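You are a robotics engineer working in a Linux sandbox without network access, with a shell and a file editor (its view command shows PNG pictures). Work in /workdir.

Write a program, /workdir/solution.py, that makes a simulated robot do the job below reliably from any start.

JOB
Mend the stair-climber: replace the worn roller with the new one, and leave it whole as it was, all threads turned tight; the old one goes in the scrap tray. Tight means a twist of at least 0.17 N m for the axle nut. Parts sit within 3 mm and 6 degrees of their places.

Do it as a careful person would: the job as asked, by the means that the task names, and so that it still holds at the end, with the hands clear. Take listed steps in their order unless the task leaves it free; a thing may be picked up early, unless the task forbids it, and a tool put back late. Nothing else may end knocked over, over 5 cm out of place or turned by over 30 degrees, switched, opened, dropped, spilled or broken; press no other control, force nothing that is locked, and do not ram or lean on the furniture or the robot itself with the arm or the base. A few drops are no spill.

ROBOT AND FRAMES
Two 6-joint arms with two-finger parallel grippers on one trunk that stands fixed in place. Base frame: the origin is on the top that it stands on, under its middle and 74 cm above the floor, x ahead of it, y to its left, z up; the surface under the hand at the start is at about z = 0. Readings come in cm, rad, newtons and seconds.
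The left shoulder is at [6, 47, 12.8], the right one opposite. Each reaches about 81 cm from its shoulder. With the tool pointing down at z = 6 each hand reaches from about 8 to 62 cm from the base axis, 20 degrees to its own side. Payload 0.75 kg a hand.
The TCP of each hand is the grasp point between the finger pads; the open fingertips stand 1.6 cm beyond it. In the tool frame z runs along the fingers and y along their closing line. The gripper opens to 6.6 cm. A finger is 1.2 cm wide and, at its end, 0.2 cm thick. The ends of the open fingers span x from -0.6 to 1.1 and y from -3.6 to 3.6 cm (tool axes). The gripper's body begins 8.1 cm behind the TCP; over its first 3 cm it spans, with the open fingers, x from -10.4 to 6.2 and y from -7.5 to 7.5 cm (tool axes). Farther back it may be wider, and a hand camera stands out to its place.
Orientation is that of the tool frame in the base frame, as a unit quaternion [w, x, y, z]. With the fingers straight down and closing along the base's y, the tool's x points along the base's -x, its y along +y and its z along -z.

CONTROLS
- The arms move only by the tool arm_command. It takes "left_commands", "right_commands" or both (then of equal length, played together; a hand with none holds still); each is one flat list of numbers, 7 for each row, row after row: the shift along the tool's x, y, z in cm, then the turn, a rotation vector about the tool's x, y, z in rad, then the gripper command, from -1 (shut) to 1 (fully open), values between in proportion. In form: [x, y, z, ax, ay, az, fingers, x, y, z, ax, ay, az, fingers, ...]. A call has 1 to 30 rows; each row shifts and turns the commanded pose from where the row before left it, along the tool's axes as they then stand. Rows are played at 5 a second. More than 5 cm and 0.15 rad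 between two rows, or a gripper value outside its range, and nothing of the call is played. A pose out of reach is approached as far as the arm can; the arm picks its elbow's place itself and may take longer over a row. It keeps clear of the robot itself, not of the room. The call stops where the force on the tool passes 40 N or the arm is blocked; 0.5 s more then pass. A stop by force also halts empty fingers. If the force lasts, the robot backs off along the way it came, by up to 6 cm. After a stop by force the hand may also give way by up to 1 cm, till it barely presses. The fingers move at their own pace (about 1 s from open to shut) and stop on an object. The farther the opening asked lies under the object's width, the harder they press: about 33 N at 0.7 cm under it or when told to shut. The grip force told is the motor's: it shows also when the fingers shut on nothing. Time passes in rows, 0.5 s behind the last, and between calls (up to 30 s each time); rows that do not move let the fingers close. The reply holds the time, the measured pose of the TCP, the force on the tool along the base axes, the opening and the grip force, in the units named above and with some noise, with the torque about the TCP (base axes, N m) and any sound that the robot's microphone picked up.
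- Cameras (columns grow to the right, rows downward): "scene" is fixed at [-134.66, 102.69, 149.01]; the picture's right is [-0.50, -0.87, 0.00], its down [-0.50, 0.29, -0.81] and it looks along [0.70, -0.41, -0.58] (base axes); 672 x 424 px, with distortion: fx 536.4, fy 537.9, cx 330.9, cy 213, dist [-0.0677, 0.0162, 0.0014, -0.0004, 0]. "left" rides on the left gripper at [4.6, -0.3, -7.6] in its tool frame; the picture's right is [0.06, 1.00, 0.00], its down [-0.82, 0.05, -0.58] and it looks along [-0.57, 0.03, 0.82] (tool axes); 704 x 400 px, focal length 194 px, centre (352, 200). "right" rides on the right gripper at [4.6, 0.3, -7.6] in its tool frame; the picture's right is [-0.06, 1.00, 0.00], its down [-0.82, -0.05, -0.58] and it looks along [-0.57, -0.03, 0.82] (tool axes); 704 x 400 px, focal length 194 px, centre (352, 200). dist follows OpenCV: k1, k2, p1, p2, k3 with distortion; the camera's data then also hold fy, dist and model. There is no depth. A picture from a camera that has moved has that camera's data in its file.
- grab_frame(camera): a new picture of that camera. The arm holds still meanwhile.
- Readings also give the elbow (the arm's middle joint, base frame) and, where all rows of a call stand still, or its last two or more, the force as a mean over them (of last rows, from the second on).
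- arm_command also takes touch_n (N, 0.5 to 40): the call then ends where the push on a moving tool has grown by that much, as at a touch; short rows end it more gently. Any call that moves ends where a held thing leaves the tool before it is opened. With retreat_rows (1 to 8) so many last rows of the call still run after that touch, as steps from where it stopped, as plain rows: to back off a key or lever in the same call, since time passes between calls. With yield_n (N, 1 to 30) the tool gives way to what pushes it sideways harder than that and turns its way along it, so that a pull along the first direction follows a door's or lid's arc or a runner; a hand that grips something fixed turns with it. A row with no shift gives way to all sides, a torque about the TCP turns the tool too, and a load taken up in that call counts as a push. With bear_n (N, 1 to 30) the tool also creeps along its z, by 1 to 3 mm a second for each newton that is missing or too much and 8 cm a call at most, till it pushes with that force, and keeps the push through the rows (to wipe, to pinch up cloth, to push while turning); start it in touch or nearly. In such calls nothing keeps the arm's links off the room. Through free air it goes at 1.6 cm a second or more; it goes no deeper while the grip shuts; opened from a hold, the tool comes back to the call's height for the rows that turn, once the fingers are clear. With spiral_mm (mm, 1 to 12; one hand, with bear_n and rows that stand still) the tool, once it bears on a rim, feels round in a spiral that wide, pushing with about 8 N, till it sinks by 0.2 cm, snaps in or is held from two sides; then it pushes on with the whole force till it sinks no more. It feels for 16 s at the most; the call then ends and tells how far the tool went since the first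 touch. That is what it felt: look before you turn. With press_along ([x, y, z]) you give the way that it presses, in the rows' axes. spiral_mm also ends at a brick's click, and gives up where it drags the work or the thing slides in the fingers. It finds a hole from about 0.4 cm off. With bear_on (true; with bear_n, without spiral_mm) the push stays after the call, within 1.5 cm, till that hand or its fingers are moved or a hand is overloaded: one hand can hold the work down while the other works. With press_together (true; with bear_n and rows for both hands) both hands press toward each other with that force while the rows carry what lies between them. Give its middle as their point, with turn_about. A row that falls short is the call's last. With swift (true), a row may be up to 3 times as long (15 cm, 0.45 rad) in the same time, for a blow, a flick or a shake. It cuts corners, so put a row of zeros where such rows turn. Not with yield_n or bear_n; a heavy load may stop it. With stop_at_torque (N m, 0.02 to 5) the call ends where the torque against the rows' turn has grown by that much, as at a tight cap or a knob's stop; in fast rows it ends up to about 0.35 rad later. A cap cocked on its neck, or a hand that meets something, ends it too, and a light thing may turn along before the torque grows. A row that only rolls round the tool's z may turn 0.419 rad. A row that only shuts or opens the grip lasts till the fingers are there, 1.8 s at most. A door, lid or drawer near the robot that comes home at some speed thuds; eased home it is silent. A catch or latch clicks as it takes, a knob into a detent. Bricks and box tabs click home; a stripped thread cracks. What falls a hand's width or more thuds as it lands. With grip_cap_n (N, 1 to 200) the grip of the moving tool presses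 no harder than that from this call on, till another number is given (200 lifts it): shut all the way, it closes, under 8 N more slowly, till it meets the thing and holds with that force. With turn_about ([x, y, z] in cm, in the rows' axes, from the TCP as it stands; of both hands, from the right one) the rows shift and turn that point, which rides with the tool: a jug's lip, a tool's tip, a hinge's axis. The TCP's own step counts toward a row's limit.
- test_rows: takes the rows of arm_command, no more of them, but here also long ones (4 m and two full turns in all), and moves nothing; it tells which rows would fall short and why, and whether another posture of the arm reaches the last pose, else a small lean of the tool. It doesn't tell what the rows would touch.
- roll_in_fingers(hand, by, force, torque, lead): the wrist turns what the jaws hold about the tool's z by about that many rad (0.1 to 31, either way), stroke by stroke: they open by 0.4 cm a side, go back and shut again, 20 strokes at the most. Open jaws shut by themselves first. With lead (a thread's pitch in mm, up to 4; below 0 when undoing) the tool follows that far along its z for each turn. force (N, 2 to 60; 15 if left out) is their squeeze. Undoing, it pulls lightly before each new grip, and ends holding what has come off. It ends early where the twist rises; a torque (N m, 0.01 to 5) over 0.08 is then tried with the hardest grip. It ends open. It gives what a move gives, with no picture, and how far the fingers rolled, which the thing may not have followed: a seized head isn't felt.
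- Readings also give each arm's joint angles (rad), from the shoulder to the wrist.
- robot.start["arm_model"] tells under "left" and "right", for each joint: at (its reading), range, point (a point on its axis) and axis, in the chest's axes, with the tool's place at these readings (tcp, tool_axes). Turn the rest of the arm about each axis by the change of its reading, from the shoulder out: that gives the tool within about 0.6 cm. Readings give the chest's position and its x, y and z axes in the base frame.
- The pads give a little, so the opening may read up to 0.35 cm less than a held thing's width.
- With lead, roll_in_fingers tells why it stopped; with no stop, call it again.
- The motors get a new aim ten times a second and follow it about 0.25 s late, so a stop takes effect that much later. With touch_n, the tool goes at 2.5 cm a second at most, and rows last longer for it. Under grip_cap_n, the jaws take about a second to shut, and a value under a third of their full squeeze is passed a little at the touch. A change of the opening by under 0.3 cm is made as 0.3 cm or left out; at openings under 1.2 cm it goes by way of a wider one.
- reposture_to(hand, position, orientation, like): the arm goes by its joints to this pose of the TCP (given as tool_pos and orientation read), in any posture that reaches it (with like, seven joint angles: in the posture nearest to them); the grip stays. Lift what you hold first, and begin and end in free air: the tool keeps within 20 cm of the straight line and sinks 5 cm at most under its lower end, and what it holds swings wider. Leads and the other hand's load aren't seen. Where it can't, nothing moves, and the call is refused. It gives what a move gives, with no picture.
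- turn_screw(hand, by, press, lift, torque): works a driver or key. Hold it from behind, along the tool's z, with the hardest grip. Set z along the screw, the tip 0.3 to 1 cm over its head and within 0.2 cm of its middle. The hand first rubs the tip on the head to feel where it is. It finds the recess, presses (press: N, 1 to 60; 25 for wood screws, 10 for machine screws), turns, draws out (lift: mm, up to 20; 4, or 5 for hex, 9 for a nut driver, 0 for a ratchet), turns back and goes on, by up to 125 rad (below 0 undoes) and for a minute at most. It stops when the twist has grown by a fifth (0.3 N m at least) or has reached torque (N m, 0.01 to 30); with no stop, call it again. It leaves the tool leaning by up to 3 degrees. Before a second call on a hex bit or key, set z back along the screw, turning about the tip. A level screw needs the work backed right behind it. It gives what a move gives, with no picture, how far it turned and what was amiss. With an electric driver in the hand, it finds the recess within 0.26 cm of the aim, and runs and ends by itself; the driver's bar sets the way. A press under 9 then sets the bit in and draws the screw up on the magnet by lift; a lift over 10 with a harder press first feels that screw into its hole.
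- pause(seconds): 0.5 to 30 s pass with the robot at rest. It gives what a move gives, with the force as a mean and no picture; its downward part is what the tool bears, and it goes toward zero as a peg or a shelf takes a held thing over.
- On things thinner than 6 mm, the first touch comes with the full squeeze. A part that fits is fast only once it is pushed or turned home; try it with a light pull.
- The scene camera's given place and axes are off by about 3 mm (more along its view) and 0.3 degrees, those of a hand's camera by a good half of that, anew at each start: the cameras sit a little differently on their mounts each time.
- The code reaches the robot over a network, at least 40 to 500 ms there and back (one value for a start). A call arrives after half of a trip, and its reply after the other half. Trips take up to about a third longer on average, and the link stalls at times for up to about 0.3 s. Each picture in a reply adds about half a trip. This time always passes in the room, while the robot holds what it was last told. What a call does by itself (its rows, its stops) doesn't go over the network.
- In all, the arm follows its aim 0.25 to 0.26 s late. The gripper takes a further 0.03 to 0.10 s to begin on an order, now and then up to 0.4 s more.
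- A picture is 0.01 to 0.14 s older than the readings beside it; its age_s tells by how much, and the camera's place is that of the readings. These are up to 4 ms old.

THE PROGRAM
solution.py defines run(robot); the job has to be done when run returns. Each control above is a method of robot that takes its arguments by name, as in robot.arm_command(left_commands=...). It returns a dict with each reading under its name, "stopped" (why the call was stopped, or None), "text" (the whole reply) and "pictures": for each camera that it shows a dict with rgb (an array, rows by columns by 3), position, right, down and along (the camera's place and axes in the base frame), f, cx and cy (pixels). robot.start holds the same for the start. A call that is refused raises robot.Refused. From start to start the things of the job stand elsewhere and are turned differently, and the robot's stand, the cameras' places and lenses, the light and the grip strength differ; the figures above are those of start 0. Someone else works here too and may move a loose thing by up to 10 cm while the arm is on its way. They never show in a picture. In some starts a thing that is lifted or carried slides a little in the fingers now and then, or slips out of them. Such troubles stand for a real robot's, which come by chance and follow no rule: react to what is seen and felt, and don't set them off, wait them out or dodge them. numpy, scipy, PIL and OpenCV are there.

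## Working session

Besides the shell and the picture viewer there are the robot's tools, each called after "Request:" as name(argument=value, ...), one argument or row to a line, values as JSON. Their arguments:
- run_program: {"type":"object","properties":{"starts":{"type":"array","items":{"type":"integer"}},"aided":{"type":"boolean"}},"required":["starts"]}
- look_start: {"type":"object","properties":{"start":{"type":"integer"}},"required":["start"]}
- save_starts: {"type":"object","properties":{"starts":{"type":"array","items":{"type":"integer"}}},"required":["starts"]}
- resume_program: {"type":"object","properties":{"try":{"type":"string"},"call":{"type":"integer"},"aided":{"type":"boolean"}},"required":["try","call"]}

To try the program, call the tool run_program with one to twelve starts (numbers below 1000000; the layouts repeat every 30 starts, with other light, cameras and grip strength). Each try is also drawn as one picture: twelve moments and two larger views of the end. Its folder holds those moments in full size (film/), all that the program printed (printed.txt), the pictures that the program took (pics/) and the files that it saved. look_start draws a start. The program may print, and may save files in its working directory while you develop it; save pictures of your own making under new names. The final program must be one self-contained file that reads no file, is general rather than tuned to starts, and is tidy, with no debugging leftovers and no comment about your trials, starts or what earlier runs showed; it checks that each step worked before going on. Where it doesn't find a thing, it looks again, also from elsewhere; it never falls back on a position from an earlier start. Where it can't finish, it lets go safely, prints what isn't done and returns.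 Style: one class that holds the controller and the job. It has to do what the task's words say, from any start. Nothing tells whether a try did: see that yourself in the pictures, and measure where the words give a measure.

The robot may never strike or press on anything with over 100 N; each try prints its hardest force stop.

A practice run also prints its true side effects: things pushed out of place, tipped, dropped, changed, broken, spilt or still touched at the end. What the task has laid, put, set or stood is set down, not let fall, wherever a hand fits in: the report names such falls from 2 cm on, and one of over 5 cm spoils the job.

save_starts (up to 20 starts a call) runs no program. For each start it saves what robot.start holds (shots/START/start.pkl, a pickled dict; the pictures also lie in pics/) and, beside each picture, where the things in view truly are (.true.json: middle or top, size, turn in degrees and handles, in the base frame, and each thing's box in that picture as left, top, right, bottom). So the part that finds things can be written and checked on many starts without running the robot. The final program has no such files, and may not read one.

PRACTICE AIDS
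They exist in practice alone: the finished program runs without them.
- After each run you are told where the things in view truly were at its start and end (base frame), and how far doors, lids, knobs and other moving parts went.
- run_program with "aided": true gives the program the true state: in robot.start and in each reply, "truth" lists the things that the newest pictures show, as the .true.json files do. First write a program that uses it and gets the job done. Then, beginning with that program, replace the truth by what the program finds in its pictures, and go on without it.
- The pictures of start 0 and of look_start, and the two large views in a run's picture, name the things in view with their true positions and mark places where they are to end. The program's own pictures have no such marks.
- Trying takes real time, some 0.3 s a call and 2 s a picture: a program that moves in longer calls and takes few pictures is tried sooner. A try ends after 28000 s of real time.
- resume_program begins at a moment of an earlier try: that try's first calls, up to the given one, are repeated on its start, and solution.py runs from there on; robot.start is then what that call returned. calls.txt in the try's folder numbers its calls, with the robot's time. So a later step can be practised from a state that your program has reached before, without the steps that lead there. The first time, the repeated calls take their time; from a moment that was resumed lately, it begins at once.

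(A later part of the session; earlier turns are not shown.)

Request:
run_program(
  starts=[39,45,28,41,10,35,37,30,43,34,36,32],
  aided=true,
)

```text
start 39: the program ran to its end; ended at 1425 s after 907 calls; force stops 0; side effects: none; picture: runs/025_start39/film.png
truly, at the start (base frame, cm): inner star plate middle [22.8, -5.0, 5.4], turned -90.0 degrees; trolley roller middle [26.7, -5.0, 4.7], turned -90.0 degrees; brass spacer middle [26.7, -5.0, 6.2], turned -90.0 degrees; trolley roller middle [18.9, -0.5, 4.7], turned -90.0 degrees; roller middle [33.0, -3.3, 1.0], turned 33.0 degrees; outer star plate middle [22.8, -5.0, 7.5], turned -90.0 degrees; hub collar middle [21.5, -5.0, 8.7], turned -90.0 degrees; axle nut middle [26.7, -5.0, 8.0], turned -90.0 degrees; axle nut middle [18.9, -0.5, 8.0], turned -90.0 degrees; axle nut middle [18.9, -9.5, 8.0], turned -90.0 degrees; hub cap middle [21.5, -5.0, 10.2], turned -90.0 degrees; worn roller middle [18.9, -9.5, 4.7], turned -90.0 degrees; scrap top [19.1, 26.8, 0.4], turned -67.0 degrees; climber leaflet middle [53.2, -1.3, 13.3], turned -95.0 degrees; scrap tray middle [19.1, 26.8, 1.5], turned -67.0 degrees
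truly, at the end (base frame, cm): inner star plate middle [22.8, -4.9, 5.4], turned -90.0 degrees; trolley roller middle [26.7, -5.0, 4.7], turned -88.0 degrees; brass spacer middle [26.7, -5.0, 6.2], turned -89.0 degrees; trolley roller middle [18.8, -0.5, 4.7], turned -90.0 degrees; roller middle [18.9, -9.5, 4.7], turned 51.0 degrees; outer star plate middle [22.8, -5.0, 7.5], turned -90.0 degrees; hub collar middle [21.5, -5.0, 8.7], turned -96.0 degrees; axle nut middle [26.7, -4.9, 8.0], turned 86.0 degrees; axle nut middle [18.9, -0.4, 8.0], turned 99.0 degrees; axle nut middle [18.9, -9.5, 8.0], turned 93.0 degrees; hub cap middle [21.5, -5.0, 10.2], turned -1.0 degrees; worn roller middle [20.2, 25.6, 1.4], turned -73.0 degrees; scrap top [19.1, 26.8, 0.4], turned -67.0 degrees; scrap tray middle [19.1, 26.8, 1.5], turned -67.0 degrees; climber leaflet middle [53.2, -1.3, 13.3], turned -95.0 degrees
put on the nut2: the nut did not catch
put on the cap: the cap is not where it was seen
The stair-climber is mended.

start 45: the program ran to its end; ended at 1291 s after 899 calls; force stops 0; side effects: none; picture: runs/025_start45/film.png
truly, at the start (base frame, cm): inner star plate middle [17.8, -10.0, 5.4], turned -90.0 degrees; trolley roller middle [21.7, -10.0, 4.7], turned -90.0 degrees; brass spacer middle [21.7, -10.0, 6.2], turned -90.0 degrees; trolley roller middle [13.9, -5.5, 4.7], turned -90.0 degrees; roller middle [0.8, -20.1, 1.0], turned -129.0 degrees; outer star plate middle [17.8, -10.0, 7.5], turned -90.0 degrees; hub collar middle [16.5, -10.0, 8.7], turned -90.0 degrees; axle nut middle [21.7, -10.0, 8.0], turned -90.0 degrees; axle nut middle [13.9, -5.5, 8.0], turned -90.0 degrees; axle nut middle [13.9, -14.5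, 8.0], turned -90.0 degrees; hub cap middle [16.5, -10.0, 10.2], turned -90.0 degrees; worn roller middle [13.9, -14.5, 4.7], turned -90.0 degrees; scrap top [11.2, 16.6, 0.4], turned -120.0 degrees; climber leaflet middle [38.3, -17.4, 13.3], turned -97.0 degrees
truly, at the end (base frame, cm): inner star plate middle [17.8, -9.9, 5.4], turned -90.0 degrees; trolley roller middle [21.7, -9.9, 4.7], turned -90.0 degrees; trolley roller middle [13.9, -5.4, 4.7], turned -90.0 degrees; roller middle [13.9, -14.4, 4.7], turned -143.0 degrees; outer star plate middle [17.8, -9.9, 7.5], turned -89.0 degrees; hub collar middle [16.5, -10.0, 8.7], turned -32.0 degrees; axle nut middle [21.7, -9.9, 8.0], turned 117.0 degrees; axle nut middle [13.9, -5.4, 8.0], turned 43.0 degrees; axle nut middle [13.9, -14.4, 8.0], turned 65.0 degrees; hub cap middle [16.5, -10.0, 10.2], turned 84.0 degrees; worn roller middle [9.4, 13.3, 1.4], turned -68.0 degrees; scrap top [11.2, 16.6, 0.4], turned -120.0 degrees; climber leaflet middle [38.3, -17.4, 13.3], turned -97.0 degrees; scrap tray middle [11.2, 16.6, 1.5], turned -120.0 degrees
take off the worn: stopped in row 11 (right hand): the held thing left the tool; the commanded pose is now the measured one
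put on the spacer: the spacer is not where it was seen
The stair-climber is mended.

start 28: the program ran to its end; ended at 1159 s after 861 calls; force stops 0; side effects: none; picture: runs/025_start28/film.png
truly, at the start (base frame, cm): inner star plate middle [17.8, -10.0, 5.4], turned -90.0 degrees; trolley roller middle [21.7, -10.0, 4.7], turned -90.0 degrees; brass spacer middle [21.7, -10.0, 6.2], turned -90.0 degrees; trolley roller middle [13.9, -5.5, 4.7], turned -90.0 degrees; roller middle [30.5, -10.8, 1.0], turned 32.0 degrees; outer star plate middle [17.8, -10.0, 7.5], turned -90.0 degrees; axle nut middle [21.7, -10.0, 8.0], turned -90.0 degrees; axle nut middle [13.9, -5.5, 8.0], turned -90.0 degrees; axle nut middle [13.9, -14.5, 8.0], turned -90.0 degrees; hub cap middle [16.5, -10.0, 10.2], turned -90.0 degrees; worn roller middle [13.9, -14.5, 4.7], turned -90.0 degrees; scrap top [24.6, 13.8, 0.4], turned -76.0 degrees
truly, at the end (base frame, cm): inner star plate middle [17.8, -9.9, 5.4], turned -90.0 degrees; trolley roller middle [21.7, -10.0, 4.7], turned -94.0 degrees; trolley roller middle [13.9, -5.4, 4.7], turned -94.0 degrees; roller middle [13.9, -14.4, 4.7], turned -86.0 degrees; outer star plate middle [17.9, -10.0, 7.5], turned -90.0 degrees; hub collar middle [16.5, -10.0, 8.7], turned -91.0 degrees; axle nut middle [21.7, -9.9, 8.0], turned 83.0 degrees; axle nut middle [13.9, -5.4, 8.0], turned 90.0 degrees; axle nut middle [13.9, -14.4, 8.0], turned 59.0 degrees; hub cap middle [16.5, -10.0, 10.2], turned -91.0 degrees; worn roller middle [25.8, 9.9, 1.4], turned -79.0 degrees; scrap top [24.6, 13.8, 0.4], turned -76.0 degrees; climber leaflet middle [48.2, 0.2, 13.3], turned -93.0 degrees; scrap tray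 middle [24.6, 13.8, 1.5], turned -76.0 degrees
The stair-climber is mended.

start 41: the program ran to its end; ended at 695 s after 338 calls; force stops 0; side effects: none; picture: runs/025_start41/film.png
truly, at the start (base frame, cm): inner star plate middle [27.8, -10.0, 5.4], turned -90.0 degrees; trolley roller middle [31.7, -10.0, 4.7], turned -90.0 degrees; brass spacer middle [31.7, -10.0, 6.2], turned -90.0 degrees; trolley roller middle [23.9, -5.5, 4.7], turned -90.0 degrees; roller middle [30.7, -41.8, 1.0], turned -164.0 degrees; outer star plate middle [27.8, -10.0, 7.5], turned -90.0 degrees; hub collar middle [26.5, -10.0, 8.7], turned -90.0 degrees; axle nut middle [31.7, -10.0, 8.0], turned -90.0 degrees; axle nut middle [23.9, -5.5, 8.0], turned -90.0 degrees; axle nut middle [23.9, -14.5, 8.0], turned -90.0 degrees; hub cap middle [26.5, -10.0, 10.2], turned -90.0 degrees; worn roller middle [23.9, -14.5, 4.7], turned -90.0 degrees; scrap top [21.6, 10.2, 0.4], turned -59.0 degrees; scrap tray middle [21.6, 10.2, 1.5], turned -59.0 degrees; climber leaflet middle [50.1, -6.8, 13.3], turned -89.0 degrees
truly, at the end (base frame, cm): inner star plate middle [27.7, -10.0, 5.4], turned -91.0 degrees; trolley roller middle [31.7, -10.1, 4.7], turned -92.0 degrees; trolley roller middle [24.0, -5.4, 4.7], turned -92.0 degrees; roller middle [30.7, -41.8, 1.0], turned -164.0 degrees; outer star plate middle [27.7, -10.0, 7.5], turned -91.0 degrees; hub collar middle [13.7, -22.0, 0.5], turned -79.0 degrees; axle nut middle [16.9, -41.6, 1.2], turned -139.0 degrees; axle nut middle [23.9, -5.4, 8.0], turned -91.0 degrees; axle nut middle [23.7, -14.4, 8.0], turned -91.0 degrees; hub cap middle [14.0, -14.7, 0.9], turned -30.0 degrees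; worn roller middle [23.7, -14.4, 4.7], turned -92.0 degrees; scrap top [21.6, 10.2, 0.4], turned -59.0 degrees; climber leaflet middle [50.1, -6.8, 13.3], turned -89.0 degrees; scrap tray middle [21.6, 10.2, 1.5], turned -59.0 degrees
take off the collar: forced drop
take off the nut0: forced drop
take off the nut0: the nut0 is not to be seen
take off the nut0: the nut0 is not to be seen
take off the nut0: the nut0 is not to be seen
take off the nut0: the nut0 is not to be seen
take off the nut0: the nut0 is not to be seen
Not done: take off the nut0, take off the nut1, take off the nut2, take off the plate, take off the spacer, take off the worn, put on the roller, put on the spacer, put on the plate, put on the nut0, put on the nut1, put on the nut2, square up the star, put on the collar, put on the cap

start 10: the program ran to its end; ended at 1355 s after 871 calls; force stops 0; side effects: none; picture: runs/025_start10/film.png
truly, at the start (base frame, cm): inner star plate middle [27.8, 0.0, 5.4], turned -90.0 degrees; trolley roller middle [31.7, 0.0, 4.7], turned -90.0 degrees; trolley roller middle [23.9, 4.5, 4.7], turned -90.0 degrees; roller middle [33.2, -26.2, 1.0], turned -150.0 degrees; outer star plate middle [27.8, 0.0, 7.5], turned -90.0 degrees; hub collar middle [26.5, 0.0, 8.7], turned -90.0 degrees; axle nut middle [31.7, 0.0, 8.0], turned -90.0 degrees; axle nut middle [23.9, 4.5, 8.0], turned -90.0 degrees; axle nut middle [23.9, -4.5, 8.0], turned -90.0 degrees; hub cap middle [26.5, 0.0, 10.2], turned -90.0 degrees; worn roller middle [23.9, -4.5, 4.7], turned -90.0 degrees; scrap top [17.9, 27.8, 0.4], turned -125.0 degrees; climber leaflet middle [51.2, 3.2, 13.3], turned -89.0 degrees; scrap tray middle [17.9, 27.8, 1.5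], turned -125.0 degrees
truly, at the end (base frame, cm): inner star plate middle [27.8, 0.0, 5.4], turned -92.0 degrees; trolley roller middle [31.7, -0.1, 4.7], turned -94.0 degrees; trolley roller middle [24.0, 4.6, 4.7], turned -94.0 degrees; brass spacer middle [24.0, 4.7, 6.2], turned -92.0 degrees; roller middle [23.7, -4.4, 4.7], turned -145.0 degrees; brass spacer middle [23.7, -4.4, 6.2], turned -84.0 degrees; outer star plate middle [27.8, 0.0, 7.5], turned -92.0 degrees; hub collar middle [15.0, -6.2, 0.5], turned -8.0 degrees; axle nut middle [31.7, -0.1, 8.1], turned 174.0 degrees; axle nut middle [25.8, -26.5, 0.8], turned 62.0 degrees; axle nut middle [30.7, -18.8, 0.8], turned 83.0 degrees; hub cap middle [30.8, -12.5, 0.9], turned -147.0 degrees; worn roller middle [17.1, 27.4, 1.4], turned -56.0 degrees; scrap top [17.9, 27.8, 0.4], turned -125.0 degrees; scrap tray middle [17.9, 27.8, 1.5], turned -125.0 degrees; climber leaflet middle [51.2, 3.2, 13.3], turned -89.0 degrees
take off the nut0: stopped in row 2 (right hand): the held thing left the tool; the commanded pose is now the measured one
put on the nut0: stopped in row 1 (right hand): the held thing left the tool; the commanded pose is now the measured one
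put on the nut0: stopped in row 9 (right hand): the held thing left the tool; the commanded pose is now the measured one
put on the nut0: stopped in row 11 (right hand): the held thing left the tool; the commanded pose is now the measured one
put on the nut0: the fingers missed the nut
put on the nut0: the fingers missed the nut
put on the nut0: the fingers missed the nut
Not done: put on the nut0, put on the nut1, put on the nut2, square up the star, put on the collar, put on the cap

start 35: the program ran to its end; ended at 1632 s after 1100 calls; force stops 0; side effects: none; picture: runs/025_start35/film.png
truly, at the start (base frame, cm): inner star plate middle [27.8, -10.0, 5.4], turned -90.0 degrees; trolley roller middle [31.7, -10.0, 4.7], turned -90.0 degrees; trolley roller middle [23.9, -5.5, 4.7], turned -90.0 degrees; roller middle [21.8, -22.1, 1.0], turned -175.0 degrees; outer star plate middle [27.8, -10.0, 7.5], turned -90.0 degrees; hub collar middle [26.5, -10.0, 8.7], turned -90.0 degrees; axle nut middle [31.7, -10.0, 8.0], turned -90.0 degrees; axle nut middle [23.9, -5.5, 8.0], turned -90.0 degrees; axle nut middle [23.9, -14.5, 8.0], turned -90.0 degrees; hub cap middle [26.5, -10.0, 10.2], turned -90.0 degrees; worn roller middle [23.9, -14.5, 4.7], turned -90.0 degrees; scrap top [16.5, 16.9, 0.4], turned -115.0 degrees; climber leaflet middle [47.8, -8.4, 13.3], turned -87.0 degrees; scrap tray middle [16.5, 16.9, 1.5], turned -115.0 degrees
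truly, at the end (base frame, cm): inner star plate middle [27.8, -10.0, 5.4], turned -90.0 degrees; trolley roller middle [31.6, -10.0, 4.7], turned -90.0 degrees; trolley roller middle [23.9, -5.4, 4.7], turned -90.0 degrees; roller middle [23.8, -14.5, 4.7], turned -144.0 degrees; outer star plate middle [27.8, -10.0, 7.5], turned -90.0 degrees; hub collar middle [26.5, -10.1, 8.7], turned -123.0 degrees; axle nut middle [31.7, -9.9, 8.0], turned 63.0 degrees; axle nut middle [23.9, -5.5, 8.0], turned -20.0 degrees; axle nut middle [23.9, -14.5, 8.0], turned 72.0 degrees; hub cap middle [26.5, -10.0, 10.2], turned 15.0 degrees; worn roller middle [14.4, 12.2, 1.4], turned -70.0 degrees; scrap top [16.5, 16.9, 0.4], turned -115.0 degrees; climber leaflet middle [47.8, -8.4, 13.3], turned -87.0 degrees; scrap tray middle [16.5, 16.9, 1.5], turned -115.0 degrees
take off the worn: the worn roller is not seen in the tray
The stair-climber is mended.

start 37: the program ran to its end; ended at 1406 s after 834 calls; force stops 0; side effects: none; picture: runs/025_start37/film.png
truly, at the start (base frame, cm): inner star plate middle [17.8, -10.0, 5.4], turned -90.0 degrees; trolley roller middle [21.7, -10.0, 4.7], turned -90.0 degrees; brass spacer middle [21.7, -10.0, 6.2], turned -90.0 degrees; trolley roller middle [13.9, -5.5, 4.7], turned -90.0 degrees; roller middle [3.1, -23.5, 1.0], turned -178.0 degrees; outer star plate middle [17.8, -10.0, 7.5], turned -90.0 degrees; hub collar middle [16.5, -10.0, 8.7], turned -90.0 degrees; axle nut middle [21.7, -10.0, 8.0], turned -90.0 degrees; axle nut middle [13.9, -5.5, 8.0], turned -90.0 degrees; axle nut middle [13.9, -14.5, 8.0], turned -90.0 degrees; hub cap middle [16.5, -10.0, 10.2], turned -90.0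 degrees; worn roller middle [13.9, -14.5, 4.7], turned -90.0 degrees; scrap top [20.4, 16.3, 0.4], turned -76.0 degrees; climber leaflet middle [48.2, 0.2, 13.3], turned -84.0 degrees
truly, at the end (base frame, cm): inner star plate middle [17.9, -10.0, 5.4], turned -90.0 degrees; trolley roller middle [21.7, -10.0, 4.7], turned -89.0 degrees; trolley roller middle [14.0, -5.6, 4.7], turned -93.0 degrees; roller middle [14.0, -14.6, 4.7], turned 146.0 degrees; outer star plate middle [17.8, -10.1, 7.5], turned -90.0 degrees; hub collar middle [16.4, -10.0, 8.7], turned -91.0 degrees; axle nut middle [21.8, -10.0, 8.0], turned 91.0 degrees; axle nut middle [13.9, -5.5, 8.0], turned -165.0 degrees; axle nut middle [14.0, -14.6, 8.0], turned 91.0 degrees; hub cap middle [16.5, -10.0, 10.2], turned -90.0 degrees; worn roller middle [20.1, 15.7, 1.4], turned -75.0 degrees; scrap top [20.4, 16.3, 0.4], turned -76.0 degrees; scrap tray middle [20.4, 16.3, 1.5], turned -76.0 degrees; climber leaflet middle [48.2, 0.2, 13.3], turned -84.0 degrees
The stair-climber is mended.

start 30: the program ran to its end; ended at 1406 s after 816 calls; force stops 0; side effects: none; picture: runs/025_start30/film.png
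truly, at the start (base frame, cm): inner star plate middle [17.8, -10.0, 5.4], turned -90.0 degrees; trolley roller middle [21.7, -10.0, 4.7], turned -90.0 degrees; trolley roller middle [13.9, -5.5, 4.7], turned -90.0 degrees; roller middle [2.6, -14.3, 1.0], turned -66.0 degrees; outer star plate middle [17.8, -10.0, 7.5], turned -90.0 degrees; hub collar middle [16.5, -10.0, 8.7], turned -90.0 degrees; axle nut middle [21.7, -10.0, 8.0], turned -90.0 degrees; axle nut middle [13.9, -5.5, 8.0], turned -90.0 degrees; axle nut middle [13.9, -14.5, 8.0], turned -90.0 degrees; hub cap middle [16.5, -10.0, 10.2], turned -90.0 degrees; worn roller middle [13.9, -14.5, 4.7], turned -90.0 degrees; scrap top [19.5, 19.9, 0.4], turned -85.0 degrees; climber leaflet middle [40.4, -21.1, 13.3], turned -85.0 degrees; scrap tray middle [19.5, 19.9, 1.5], turned -85.0 degrees
truly, at the end (base frame, cm): inner star plate middle [17.8, -9.9, 5.4], turned -90.0 degrees; trolley roller middle [21.7, -10.0, 4.7], turned -91.0 degrees; trolley roller middle [14.0, -5.5, 4.7], turned -89.0 degrees; roller middle [13.9, -14.5, 4.7], turned -71.0 degrees; outer star plate middle [17.9, -10.0, 7.5], turned -89.0 degrees; hub collar middle [16.4, -10.0, 8.7], turned -91.0 degrees; axle nut middle [21.7, -9.9, 8.0], turned 89.0 degrees; axle nut middle [13.9, -5.4, 8.0], turned 132.0 degrees; axle nut middle [13.9, -14.5, 8.0], turned 96.0 degrees; hub cap middle [16.5, -10.0, 10.2], turned -89.0 degrees; worn roller middle [19.9, 17.3, 1.4], turned -75.0 degrees; scrap top [19.5, 19.9, 0.4], turned -85.0 degrees; climber leaflet middle [40.4, -21.1, 13.3], turned -85.0 degrees; scrap tray middle [19.5, 19.9, 1.5], turned -85.0 degrees
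The stair-climber is mended.

start 43: the program ran to its end; ended at 1594 s after 1063 calls; force stops 0; side effects: none; picture: runs/025_start43/film.png
truly, at the start (base frame, cm): inner star plate middle [27.8, -10.0, 5.4], turned -90.0 degrees; trolley roller middle [31.7, -10.0, 4.7], turned -90.0 degrees; trolley roller middle [23.9, -5.5, 4.7], turned -90.0 degrees; roller middle [26.4, -27.4, 1.0], turned 156.0 degrees; outer star plate middle [27.8, -10.0, 7.5], turned -90.0 degrees; hub collar middle [26.5, -10.0, 8.7], turned -90.0 degrees; axle nut middle [31.7, -10.0, 8.0], turned -90.0 degrees; axle nut middle [23.9, -5.5, 8.0], turned -90.0 degrees; axle nut middle [23.9, -14.5, 8.0], turned -90.0 degrees; hub cap middle [26.5, -10.0, 10.2], turned -90.0 degrees; worn roller middle [23.9, -14.5, 4.7], turned -90.0 degrees; scrap top [13.6, 15.5, 0.4], turned -123.0 degrees; climber leaflet middle [51.4, -20.7, 13.3], turned -87.0 degrees; scrap tray middle [13.6, 15.5, 1.5], turned -123.0 degrees
truly, at the end (base frame, cm): inner star plate middle [27.8, -10.0, 5.4], turned -90.0 degrees; trolley roller middle [31.8, -10.0, 4.7], turned -90.0 degrees; trolley roller middle [24.0, -5.5, 4.7], turned -91.0 degrees; roller middle [24.0, -14.5, 4.7], turned 156.0 degrees; outer star plate middle [27.8, -10.0, 7.5], turned -90.0 degrees; hub collar middle [26.4, -10.0, 8.7], turned 110.0 degrees; axle nut middle [31.7, -10.0, 8.0], turned -133.0 degrees; axle nut middle [23.9, -5.5, 8.0], turned 85.0 degrees; axle nut middle [23.9, -14.5, 8.0], turned -66.0 degrees; hub cap middle [26.5, -10.0, 10.2], turned -105.0 degrees; worn roller middle [12.2, 13.5, 1.4], turned -67.0 degrees; scrap top [13.6, 15.5, 0.4], turned -123.0 degrees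; climber leaflet middle [51.4, -20.7, 13.3], turned -87.0 degrees; scrap tray middle [13.6, 15.5, 1.5], turned -123.0 degrees
The stair-climber is mended.

start 34: the program ran to its end; ended at 1126 s after 804 calls; force stops 0; side effects: none; picture: runs/025_start34/film.png
truly, at the start (base frame, cm): inner star plate middle [17.8, -10.0, 5.4], turned -90.0 degrees; trolley roller middle [21.7, -10.0, 4.7], turned -90.0 degrees; brass spacer middle [21.7, -10.0, 6.2], turned -90.0 degrees; trolley roller middle [13.9, -5.5, 4.7], turned -90.0 degrees; brass spacer middle [13.9, -5.5, 6.2], turned -90.0 degrees; roller middle [6.7, -14.6, 1.0], turned -25.0 degrees; outer star plate middle [17.8, -10.0, 7.5], turned -90.0 degrees; hub collar middle [16.5, -10.0, 8.7], turned -90.0 degrees; axle nut middle [21.7, -10.0, 8.0], turned -90.0 degrees; axle nut middle [13.9, -5.5, 8.0], turned -90.0 degrees; axle nut middle [13.9, -14.5, 8.0], turned -90.0 degrees; hub cap middle [16.5, -10.0, 10.2], turned -90.0 degrees; worn roller middle [13.9, -14.5, 4.7], turned -90.0 degrees; scrap top [20.2, 16.3, 0.4], turned -97.0 degrees; scrap tray middle [20.2, 16.3, 1.5], turned -97.0 degrees
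truly, at the end (base frame, cm): inner star plate middle [17.8, -9.9, 5.4], turned -90.0 degrees; trolley roller middle [21.7, -10.0, 4.7], turned -91.0 degrees; brass spacer middle [21.7, -10.0, 6.2], turned -91.0 degrees; trolley roller middle [13.9, -5.4, 4.7], turned -90.0 degrees; brass spacer middle [13.9, -5.4, 6.2], turned -89.0 degrees; roller middle [13.9, -14.5, 4.7], turned -115.0 degrees; outer star plate middle [17.8, -10.0, 7.5], turned -90.0 degrees; hub collar middle [16.5, -10.0, 8.7], turned -91.0 degrees; axle nut middle [21.7, -9.9, 8.0], turned 89.0 degrees; axle nut middle [13.9, -5.4, 8.0], turned 98.0 degrees; axle nut middle [14.0, -14.5, 8.0], turned 98.0 degrees; hub cap middle [16.5, -10.0, 10.2], turned -91.0 degrees; worn roller middle [19.9, 11.7, 1.4], turned -77.0 degrees; scrap top [20.2, 16.3, 0.4], turned -97.0 degrees; climber leaflet middle [45.4, 2.4, 13.3], turned -86.0 degrees; scrap tray middle [20.2, 16.3, 1.5], turned -97.0 degrees
The stair-climber is mended.

start 36: the program ran to its end; ended at 1350 s after 853 calls; force stops 0; side effects: none; picture: runs/025_start36/film.png
truly, at the start (base frame, cm): inner star plate middle [17.8, -10.0, 5.4], turned -90.0 degrees; trolley roller middle [21.7, -10.0, 4.7], turned -90.0 degrees; trolley roller middle [13.9, -5.5, 4.7], turned -90.0 degrees; roller middle [5.7, -26.7, 1.0], turned -85.0 degrees; outer star plate middle [17.8, -10.0, 7.5], turned -90.0 degrees; hub collar middle [16.5, -10.0, 8.7], turned -90.0 degrees; axle nut middle [21.7, -10.0, 8.0], turned -90.0 degrees; axle nut middle [13.9, -5.5, 8.0], turned -90.0 degrees; axle nut middle [13.9, -14.5, 8.0], turned -90.0 degrees; hub cap middle [16.5, -10.0, 10.2], turned -90.0 degrees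; worn roller middle [13.9, -14.5, 4.7], turned -90.0 degrees; scrap top [19.3, 21.3, 0.4], turned -108.0 degrees; scrap tray middle [19.3, 21.3, 1.5], turned -108.0 degrees
truly, at the end (base frame, cm): inner star plate middle [17.7, -10.0, 5.4], turned -90.0 degrees; trolley roller middle [21.7, -10.0, 4.7], turned -94.0 degrees; trolley roller middle [13.9, -5.5, 4.7], turned -92.0 degrees; roller middle [13.8, -14.5, 4.7], turned -73.0 degrees; outer star plate middle [17.8, -10.0, 7.5], turned -90.0 degrees; hub collar middle [16.5, -10.1, 8.7], turned -91.0 degrees; axle nut middle [21.6, -10.0, 8.0], turned 91.0 degrees; axle nut middle [13.8, -5.5, 8.0], turned 96.0 degrees; axle nut middle [13.8, -14.5, 8.0], turned 95.0 degrees; hub cap middle [16.5, -10.0, 10.2], turned -107.0 degrees; worn roller middle [18.1, 17.3, 1.4], turned -73.0 degrees; scrap top [19.3, 21.3, 0.4], turned -108.0 degrees; scrap tray middle [19.3, 21.3, 1.5], turned -108.0 degrees; climber leaflet middle [43.5, 1.5, 13.3], turned -95.0 degrees
put on the nut1: the nut1 is not where it was seen
The stair-climber is mended.

start 32: the program ran to its end; ended at 1643 s after 1064 calls; force stops 0; side effects: none; picture: runs/025_start32/film.png
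truly, at the start (base frame, cm): inner star plate middle [27.8, -10.0, 5.4], turned -90.0 degrees; trolley roller middle [31.7, -10.0, 4.7], turned -90.0 degrees; brass spacer middle [31.7, -10.0, 6.2], turned -90.0 degrees; trolley roller middle [23.9, -5.5, 4.7], turned -90.0 degrees; roller middle [17.0, -18.3, 1.0], turned -169.0 degrees; brass spacer middle [23.9, -14.5, 6.2], turned -90.0 degrees; outer star plate middle [27.8, -10.0, 7.5], turned -90.0 degrees; hub collar middle [26.5, -10.0, 8.7], turned -90.0 degrees; axle nut middle [31.7, -10.0, 8.0], turned -90.0 degrees; axle nut middle [23.9, -5.5, 8.0], turned -90.0 degrees; axle nut middle [23.9, -14.5, 8.0], turned -90.0 degrees; hub cap middle [26.5, -10.0, 10.2], turned -90.0 degrees; worn roller middle [23.9, -14.5, 4.7], turned -90.0 degrees; scrap top [18.1, 10.9, 0.4], turned -102.0 degrees; scrap tray middle [18.1, 10.9, 1.5], turned -102.0 degrees; climber leaflet middle [53.8, -3.4, 13.3], turned -79.0 degrees
truly, at the end (base frame, cm): inner star plate middle [27.8, -9.9, 5.4], turned -90.0 degrees; trolley roller middle [31.7, -10.0, 4.7], turned -87.0 degrees; trolley roller middle [23.8, -5.4, 4.7], turned -88.0 degrees; roller middle [23.9, -14.5, 4.7], turned -172.0 degrees; outer star plate middle [27.8, -10.0, 7.5], turned -90.0 degrees; hub collar middle [26.5, -10.0, 8.7], turned -60.0 degrees; axle nut middle [31.7, -9.9, 8.0], turned 64.0 degrees; axle nut middle [23.9, -5.4, 8.0], turned 124.0 degrees; axle nut middle [23.9, -14.4, 8.0], turned 142.0 degrees; hub cap middle [26.5, -10.0, 10.2], turned -46.0 degrees; worn roller middle [17.4, 7.7, 1.4], turned -75.0 degrees; scrap top [18.1, 10.9, 0.4], turned -102.0 degrees; scrap tray middle [18.1, 10.9, 1.5], turned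 -102.0 degrees; climber leaflet middle [53.8, -3.4, 13.3], turned -79.0 degrees
put on the plate: the plate is not where it was seen
The stair-climber is mended.
```

```bash
cd /workdir && ls runs/025_start10 && grep -n "nut0" runs/025_start10/log.txt | head -40
```

```text
calls.txt
film
film.png
log.txt
pics
printed.txt
raw.txt
solution.py
state_put_onplate.pkl
state_put_onroller.pkl
state_put_onspacer.pkl
state_survey.pkl
state_take_offcap.pkl
state_take_offcollar.pkl
state_take_offnut0.pkl
state_take_offnut1.pkl
state_take_offnut2.pkl
state_take_offplate.pkl
state_take_offspacer.pkl
state_take_offworn.pkl
v
29:[97] straddle (nut0,[32.12 -0.86  7.35],1.06,_) -> [32.05 -0.88  7.35] tip [5.23 0.05 7.98] ax [ 0.3 -0.6] j6 -0.08 lag [  2 -27  13   6 -15  -4] F [7.9, 14.1, 1.1] Tz 0.0 w 3.89
31:[121]   X unscrew (nut0,[32.05 -0.88  7.35],-2.85,2.85) RuntimeError('stopped in row 2 (right hand): the held thing left the tool; the commanded pose is now the measured one')
32:[121]   X take_off (nut0,False) RuntimeError('stopped in row 2 (right hand): the held thing left the tool; the commanded pose is now the measured one')
34:[127] on_pin (nut0) -> 0.45 
36:[137] straddle (nut0,[32.02 -0.96  7.35],1.06,_) -> [31.94 -1.02  7.35] tip [ 5.06 -0.04  7.91] ax [-0.3  0.1] j6 -0.08 lag [  0 -37  18   2  -8 -22] F [9.3, 15.7, 0.7] Tz 0.02 w 3.91
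37:[146] grip (nut0,[31.94 -1.02  7.8 ]) -> None tip [ 5.02 -0.1   8.43] ax [0.1 0.6] j6 -2.82 lag [ -1 -21   7   3   0 -26] F [9.5, 16.7, 1.0] Tz 0.01 w 2.37 PART [-0.   0.1  6. ] [0. 0.]
38:[149]   held nut0 [ 6.2  0.2 21.9] [ 0.9 -0.2]
39:[149] unscrew (nut0,[31.94 -1.02  7.35],-2.85,2.85) -> None tip [ 4.52 -0.63  9.17] ax [0.2 2. ] j6 -2.83 lag [  1 -32   7  -1  -6 -24] F [4.8, 8.8, -1.3] Tz 0.02 w 2.37 PART [-1.  -0.6 13.9] [ 0.4 -1.2]
40:[152]   held nut0 [ 6.4  0.2 21.5] [ 1.3 -0.3]
41:[152] choose_place (nut0) -> ([  8. -18.   0.],1.50) 
42:[155]   held nut0 [ 6.2  0.  21.7] [ 1.4 -0.2]
44:[166] take_off (nut0,True) -> None 
45:[166] STATE take_offnut0 real 377 clock 260.0
131:[516] straddle (nut0,[  8.1  -18.01   0.34],1.50,_) -> [  8.11 -17.6    0.43] tip [-18.58 -17.08   0.92] ax [-0.2  0.2] j6 -0.09 lag [-12  -2  22  18   2 -44] F [-0.4, 1.3, 3.9] Tz 0.02 w 3.91
132:[517] grip (nut0,[  8.11 -17.6    0.43]) -> None tip [-18.59 -17.09   0.9 ] ax [-0.2  0.2] j6 -0.09 lag [-13  -2  22  18   2 -44] F [-0.3, -0.2, 6.4] Tz -0.03 w 2.31
133:[520]   held nut0 [-0.6  0.2 21.1] [0.3 0.3]
135:[523]   held nut0 [-0.6  0.1 21. ] [0.7 0.4]
136:[528]   held nut0 [-0.8  0.  20.6] [1.  0.6]
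137:[535]   held nut0 [-0.7  0.1 20.4] [1.2 0.7]
140:[540]   held nut0 [-2.1 -0.  20.3] [0.9 0.8]
142:[585]   X screw_on (nut0) RuntimeError('stopped in row 1 (right hand): the held thing left the tool; the commanded pose is now the measured one')
143:[585]   X put_on (nut0,False) RuntimeError('stopped in row 1 (right hand): the held thing left the tool; the commanded pose is now the measured one')
145:[591] on_pin (nut0) -> 0.18 
147:[600] straddle (nut0,[32.12 -0.76  7.35],1.06,_) -> [32.11 -0.77  7.35] tip [5.22 0.03 8.  ] ax [-0.3 -0.1] j6 -0.07 lag [ -3 -36  21   1 -10 -29] F [9.4, 16.9, 2.1] Tz 0.03 w 3.82
149:[608]   X unscrew (nut0,[32.11 -0.77  7.35],-2.85,2.85) RuntimeError('stopped in row 9 (right hand): the held thing left the tool; the commanded pose is now the measured one')
150:[608]   X put_on (nut0,True) RuntimeError('stopped in row 9 (right hand): the held thing left the tool; the commanded pose is now the measured one')
152:[614] on_pin (nut0) -> 0.47 
154:[624] straddle (nut0,[32.08 -0.81  7.35],1.06,_) -> [32.   -0.84  7.35] tip [5.16 0.01 8.07] ax [-0.1  0.2] j6 -0.08 lag [ -1 -43  14   6  -1 -26] F [7.0, 11.9, -1.1] Tz 0.02 w 3.86
156:[628]   X unscrew (nut0,[32.   -0.84  7.35],-2.85,2.85) RuntimeError('stopped in row 11 (right hand): the held thing left the tool; the commanded pose is now the measured one')
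157:[628]   X put_on (nut0,True) RuntimeError('stopped in row 11 (right hand): the held thing left the tool; the commanded pose is now the measured one')
159:[634] on_pin (nut0) -> 0.29 
161:[646] straddle (nut0,[31.97 -0.9   7.35],1.06,_) -> [31.94 -0.93  7.35] tip [ 5.1  -0.05  8.03] ax [-0.1  0.6] j6 -0.08 lag [ -3 -53  13   5  -8 -23] F [9.4, 15.5, 0.7] Tz 0.02 w 3.86
162:[665]   X unscrew (nut0,[31.94 -0.93  7.35],-2.85,2.85) RuntimeError('the fingers missed the nut')
163:[665]   X put_on (nut0,True) RuntimeError('the fingers missed the nut')
165:[671] on_pin (nut0) -> 0.68 
167:[680] straddle (nut0,[31.94 -0.76  7.35],1.06,_) -> [31.92 -0.74  7.35] tip [5.02 0.12 7.77] ax [-0.3 -0.6] j6 -0.08 lag [ -5 -27  25   1 -14 -25] F [-7.9, -12.6, -2.2] Tz -0.03 w 3.91
168:[693] grip (nut0,[31.92 -0.74  7.8 ]) -> None tip [5.13 0.14 8.08] ax [ 0.3 -0.2] j6 -2.81 lag [ -5 -38  15   5  -5 -35] F [5.0, 9.1, 1.4] Tz -0.06 w 2.37 PART [ 0.3 -0.4  6. ] [0. 0.]
169:[696]   held nut0 [ 4.9 -0.  17.5] [1.1 0.6]
170:[696] unscrew (nut0,[31.92 -0.74  7.35],-2.85,2.85) -> None tip [ 4.78 -0.3   8.65] ax [0.2 0.8] j6 -2.82 lag [ -5 -62  21   5 -10 -26] F [4.9, 8.4, -2.9] Tz 0.03 w 2.37 PART [ 0.5  0.7 13.1] [ 1.  -0.6]
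171:[699]   held nut0 [ 4.8 -0.  17.6] [1.2 0.6]
```

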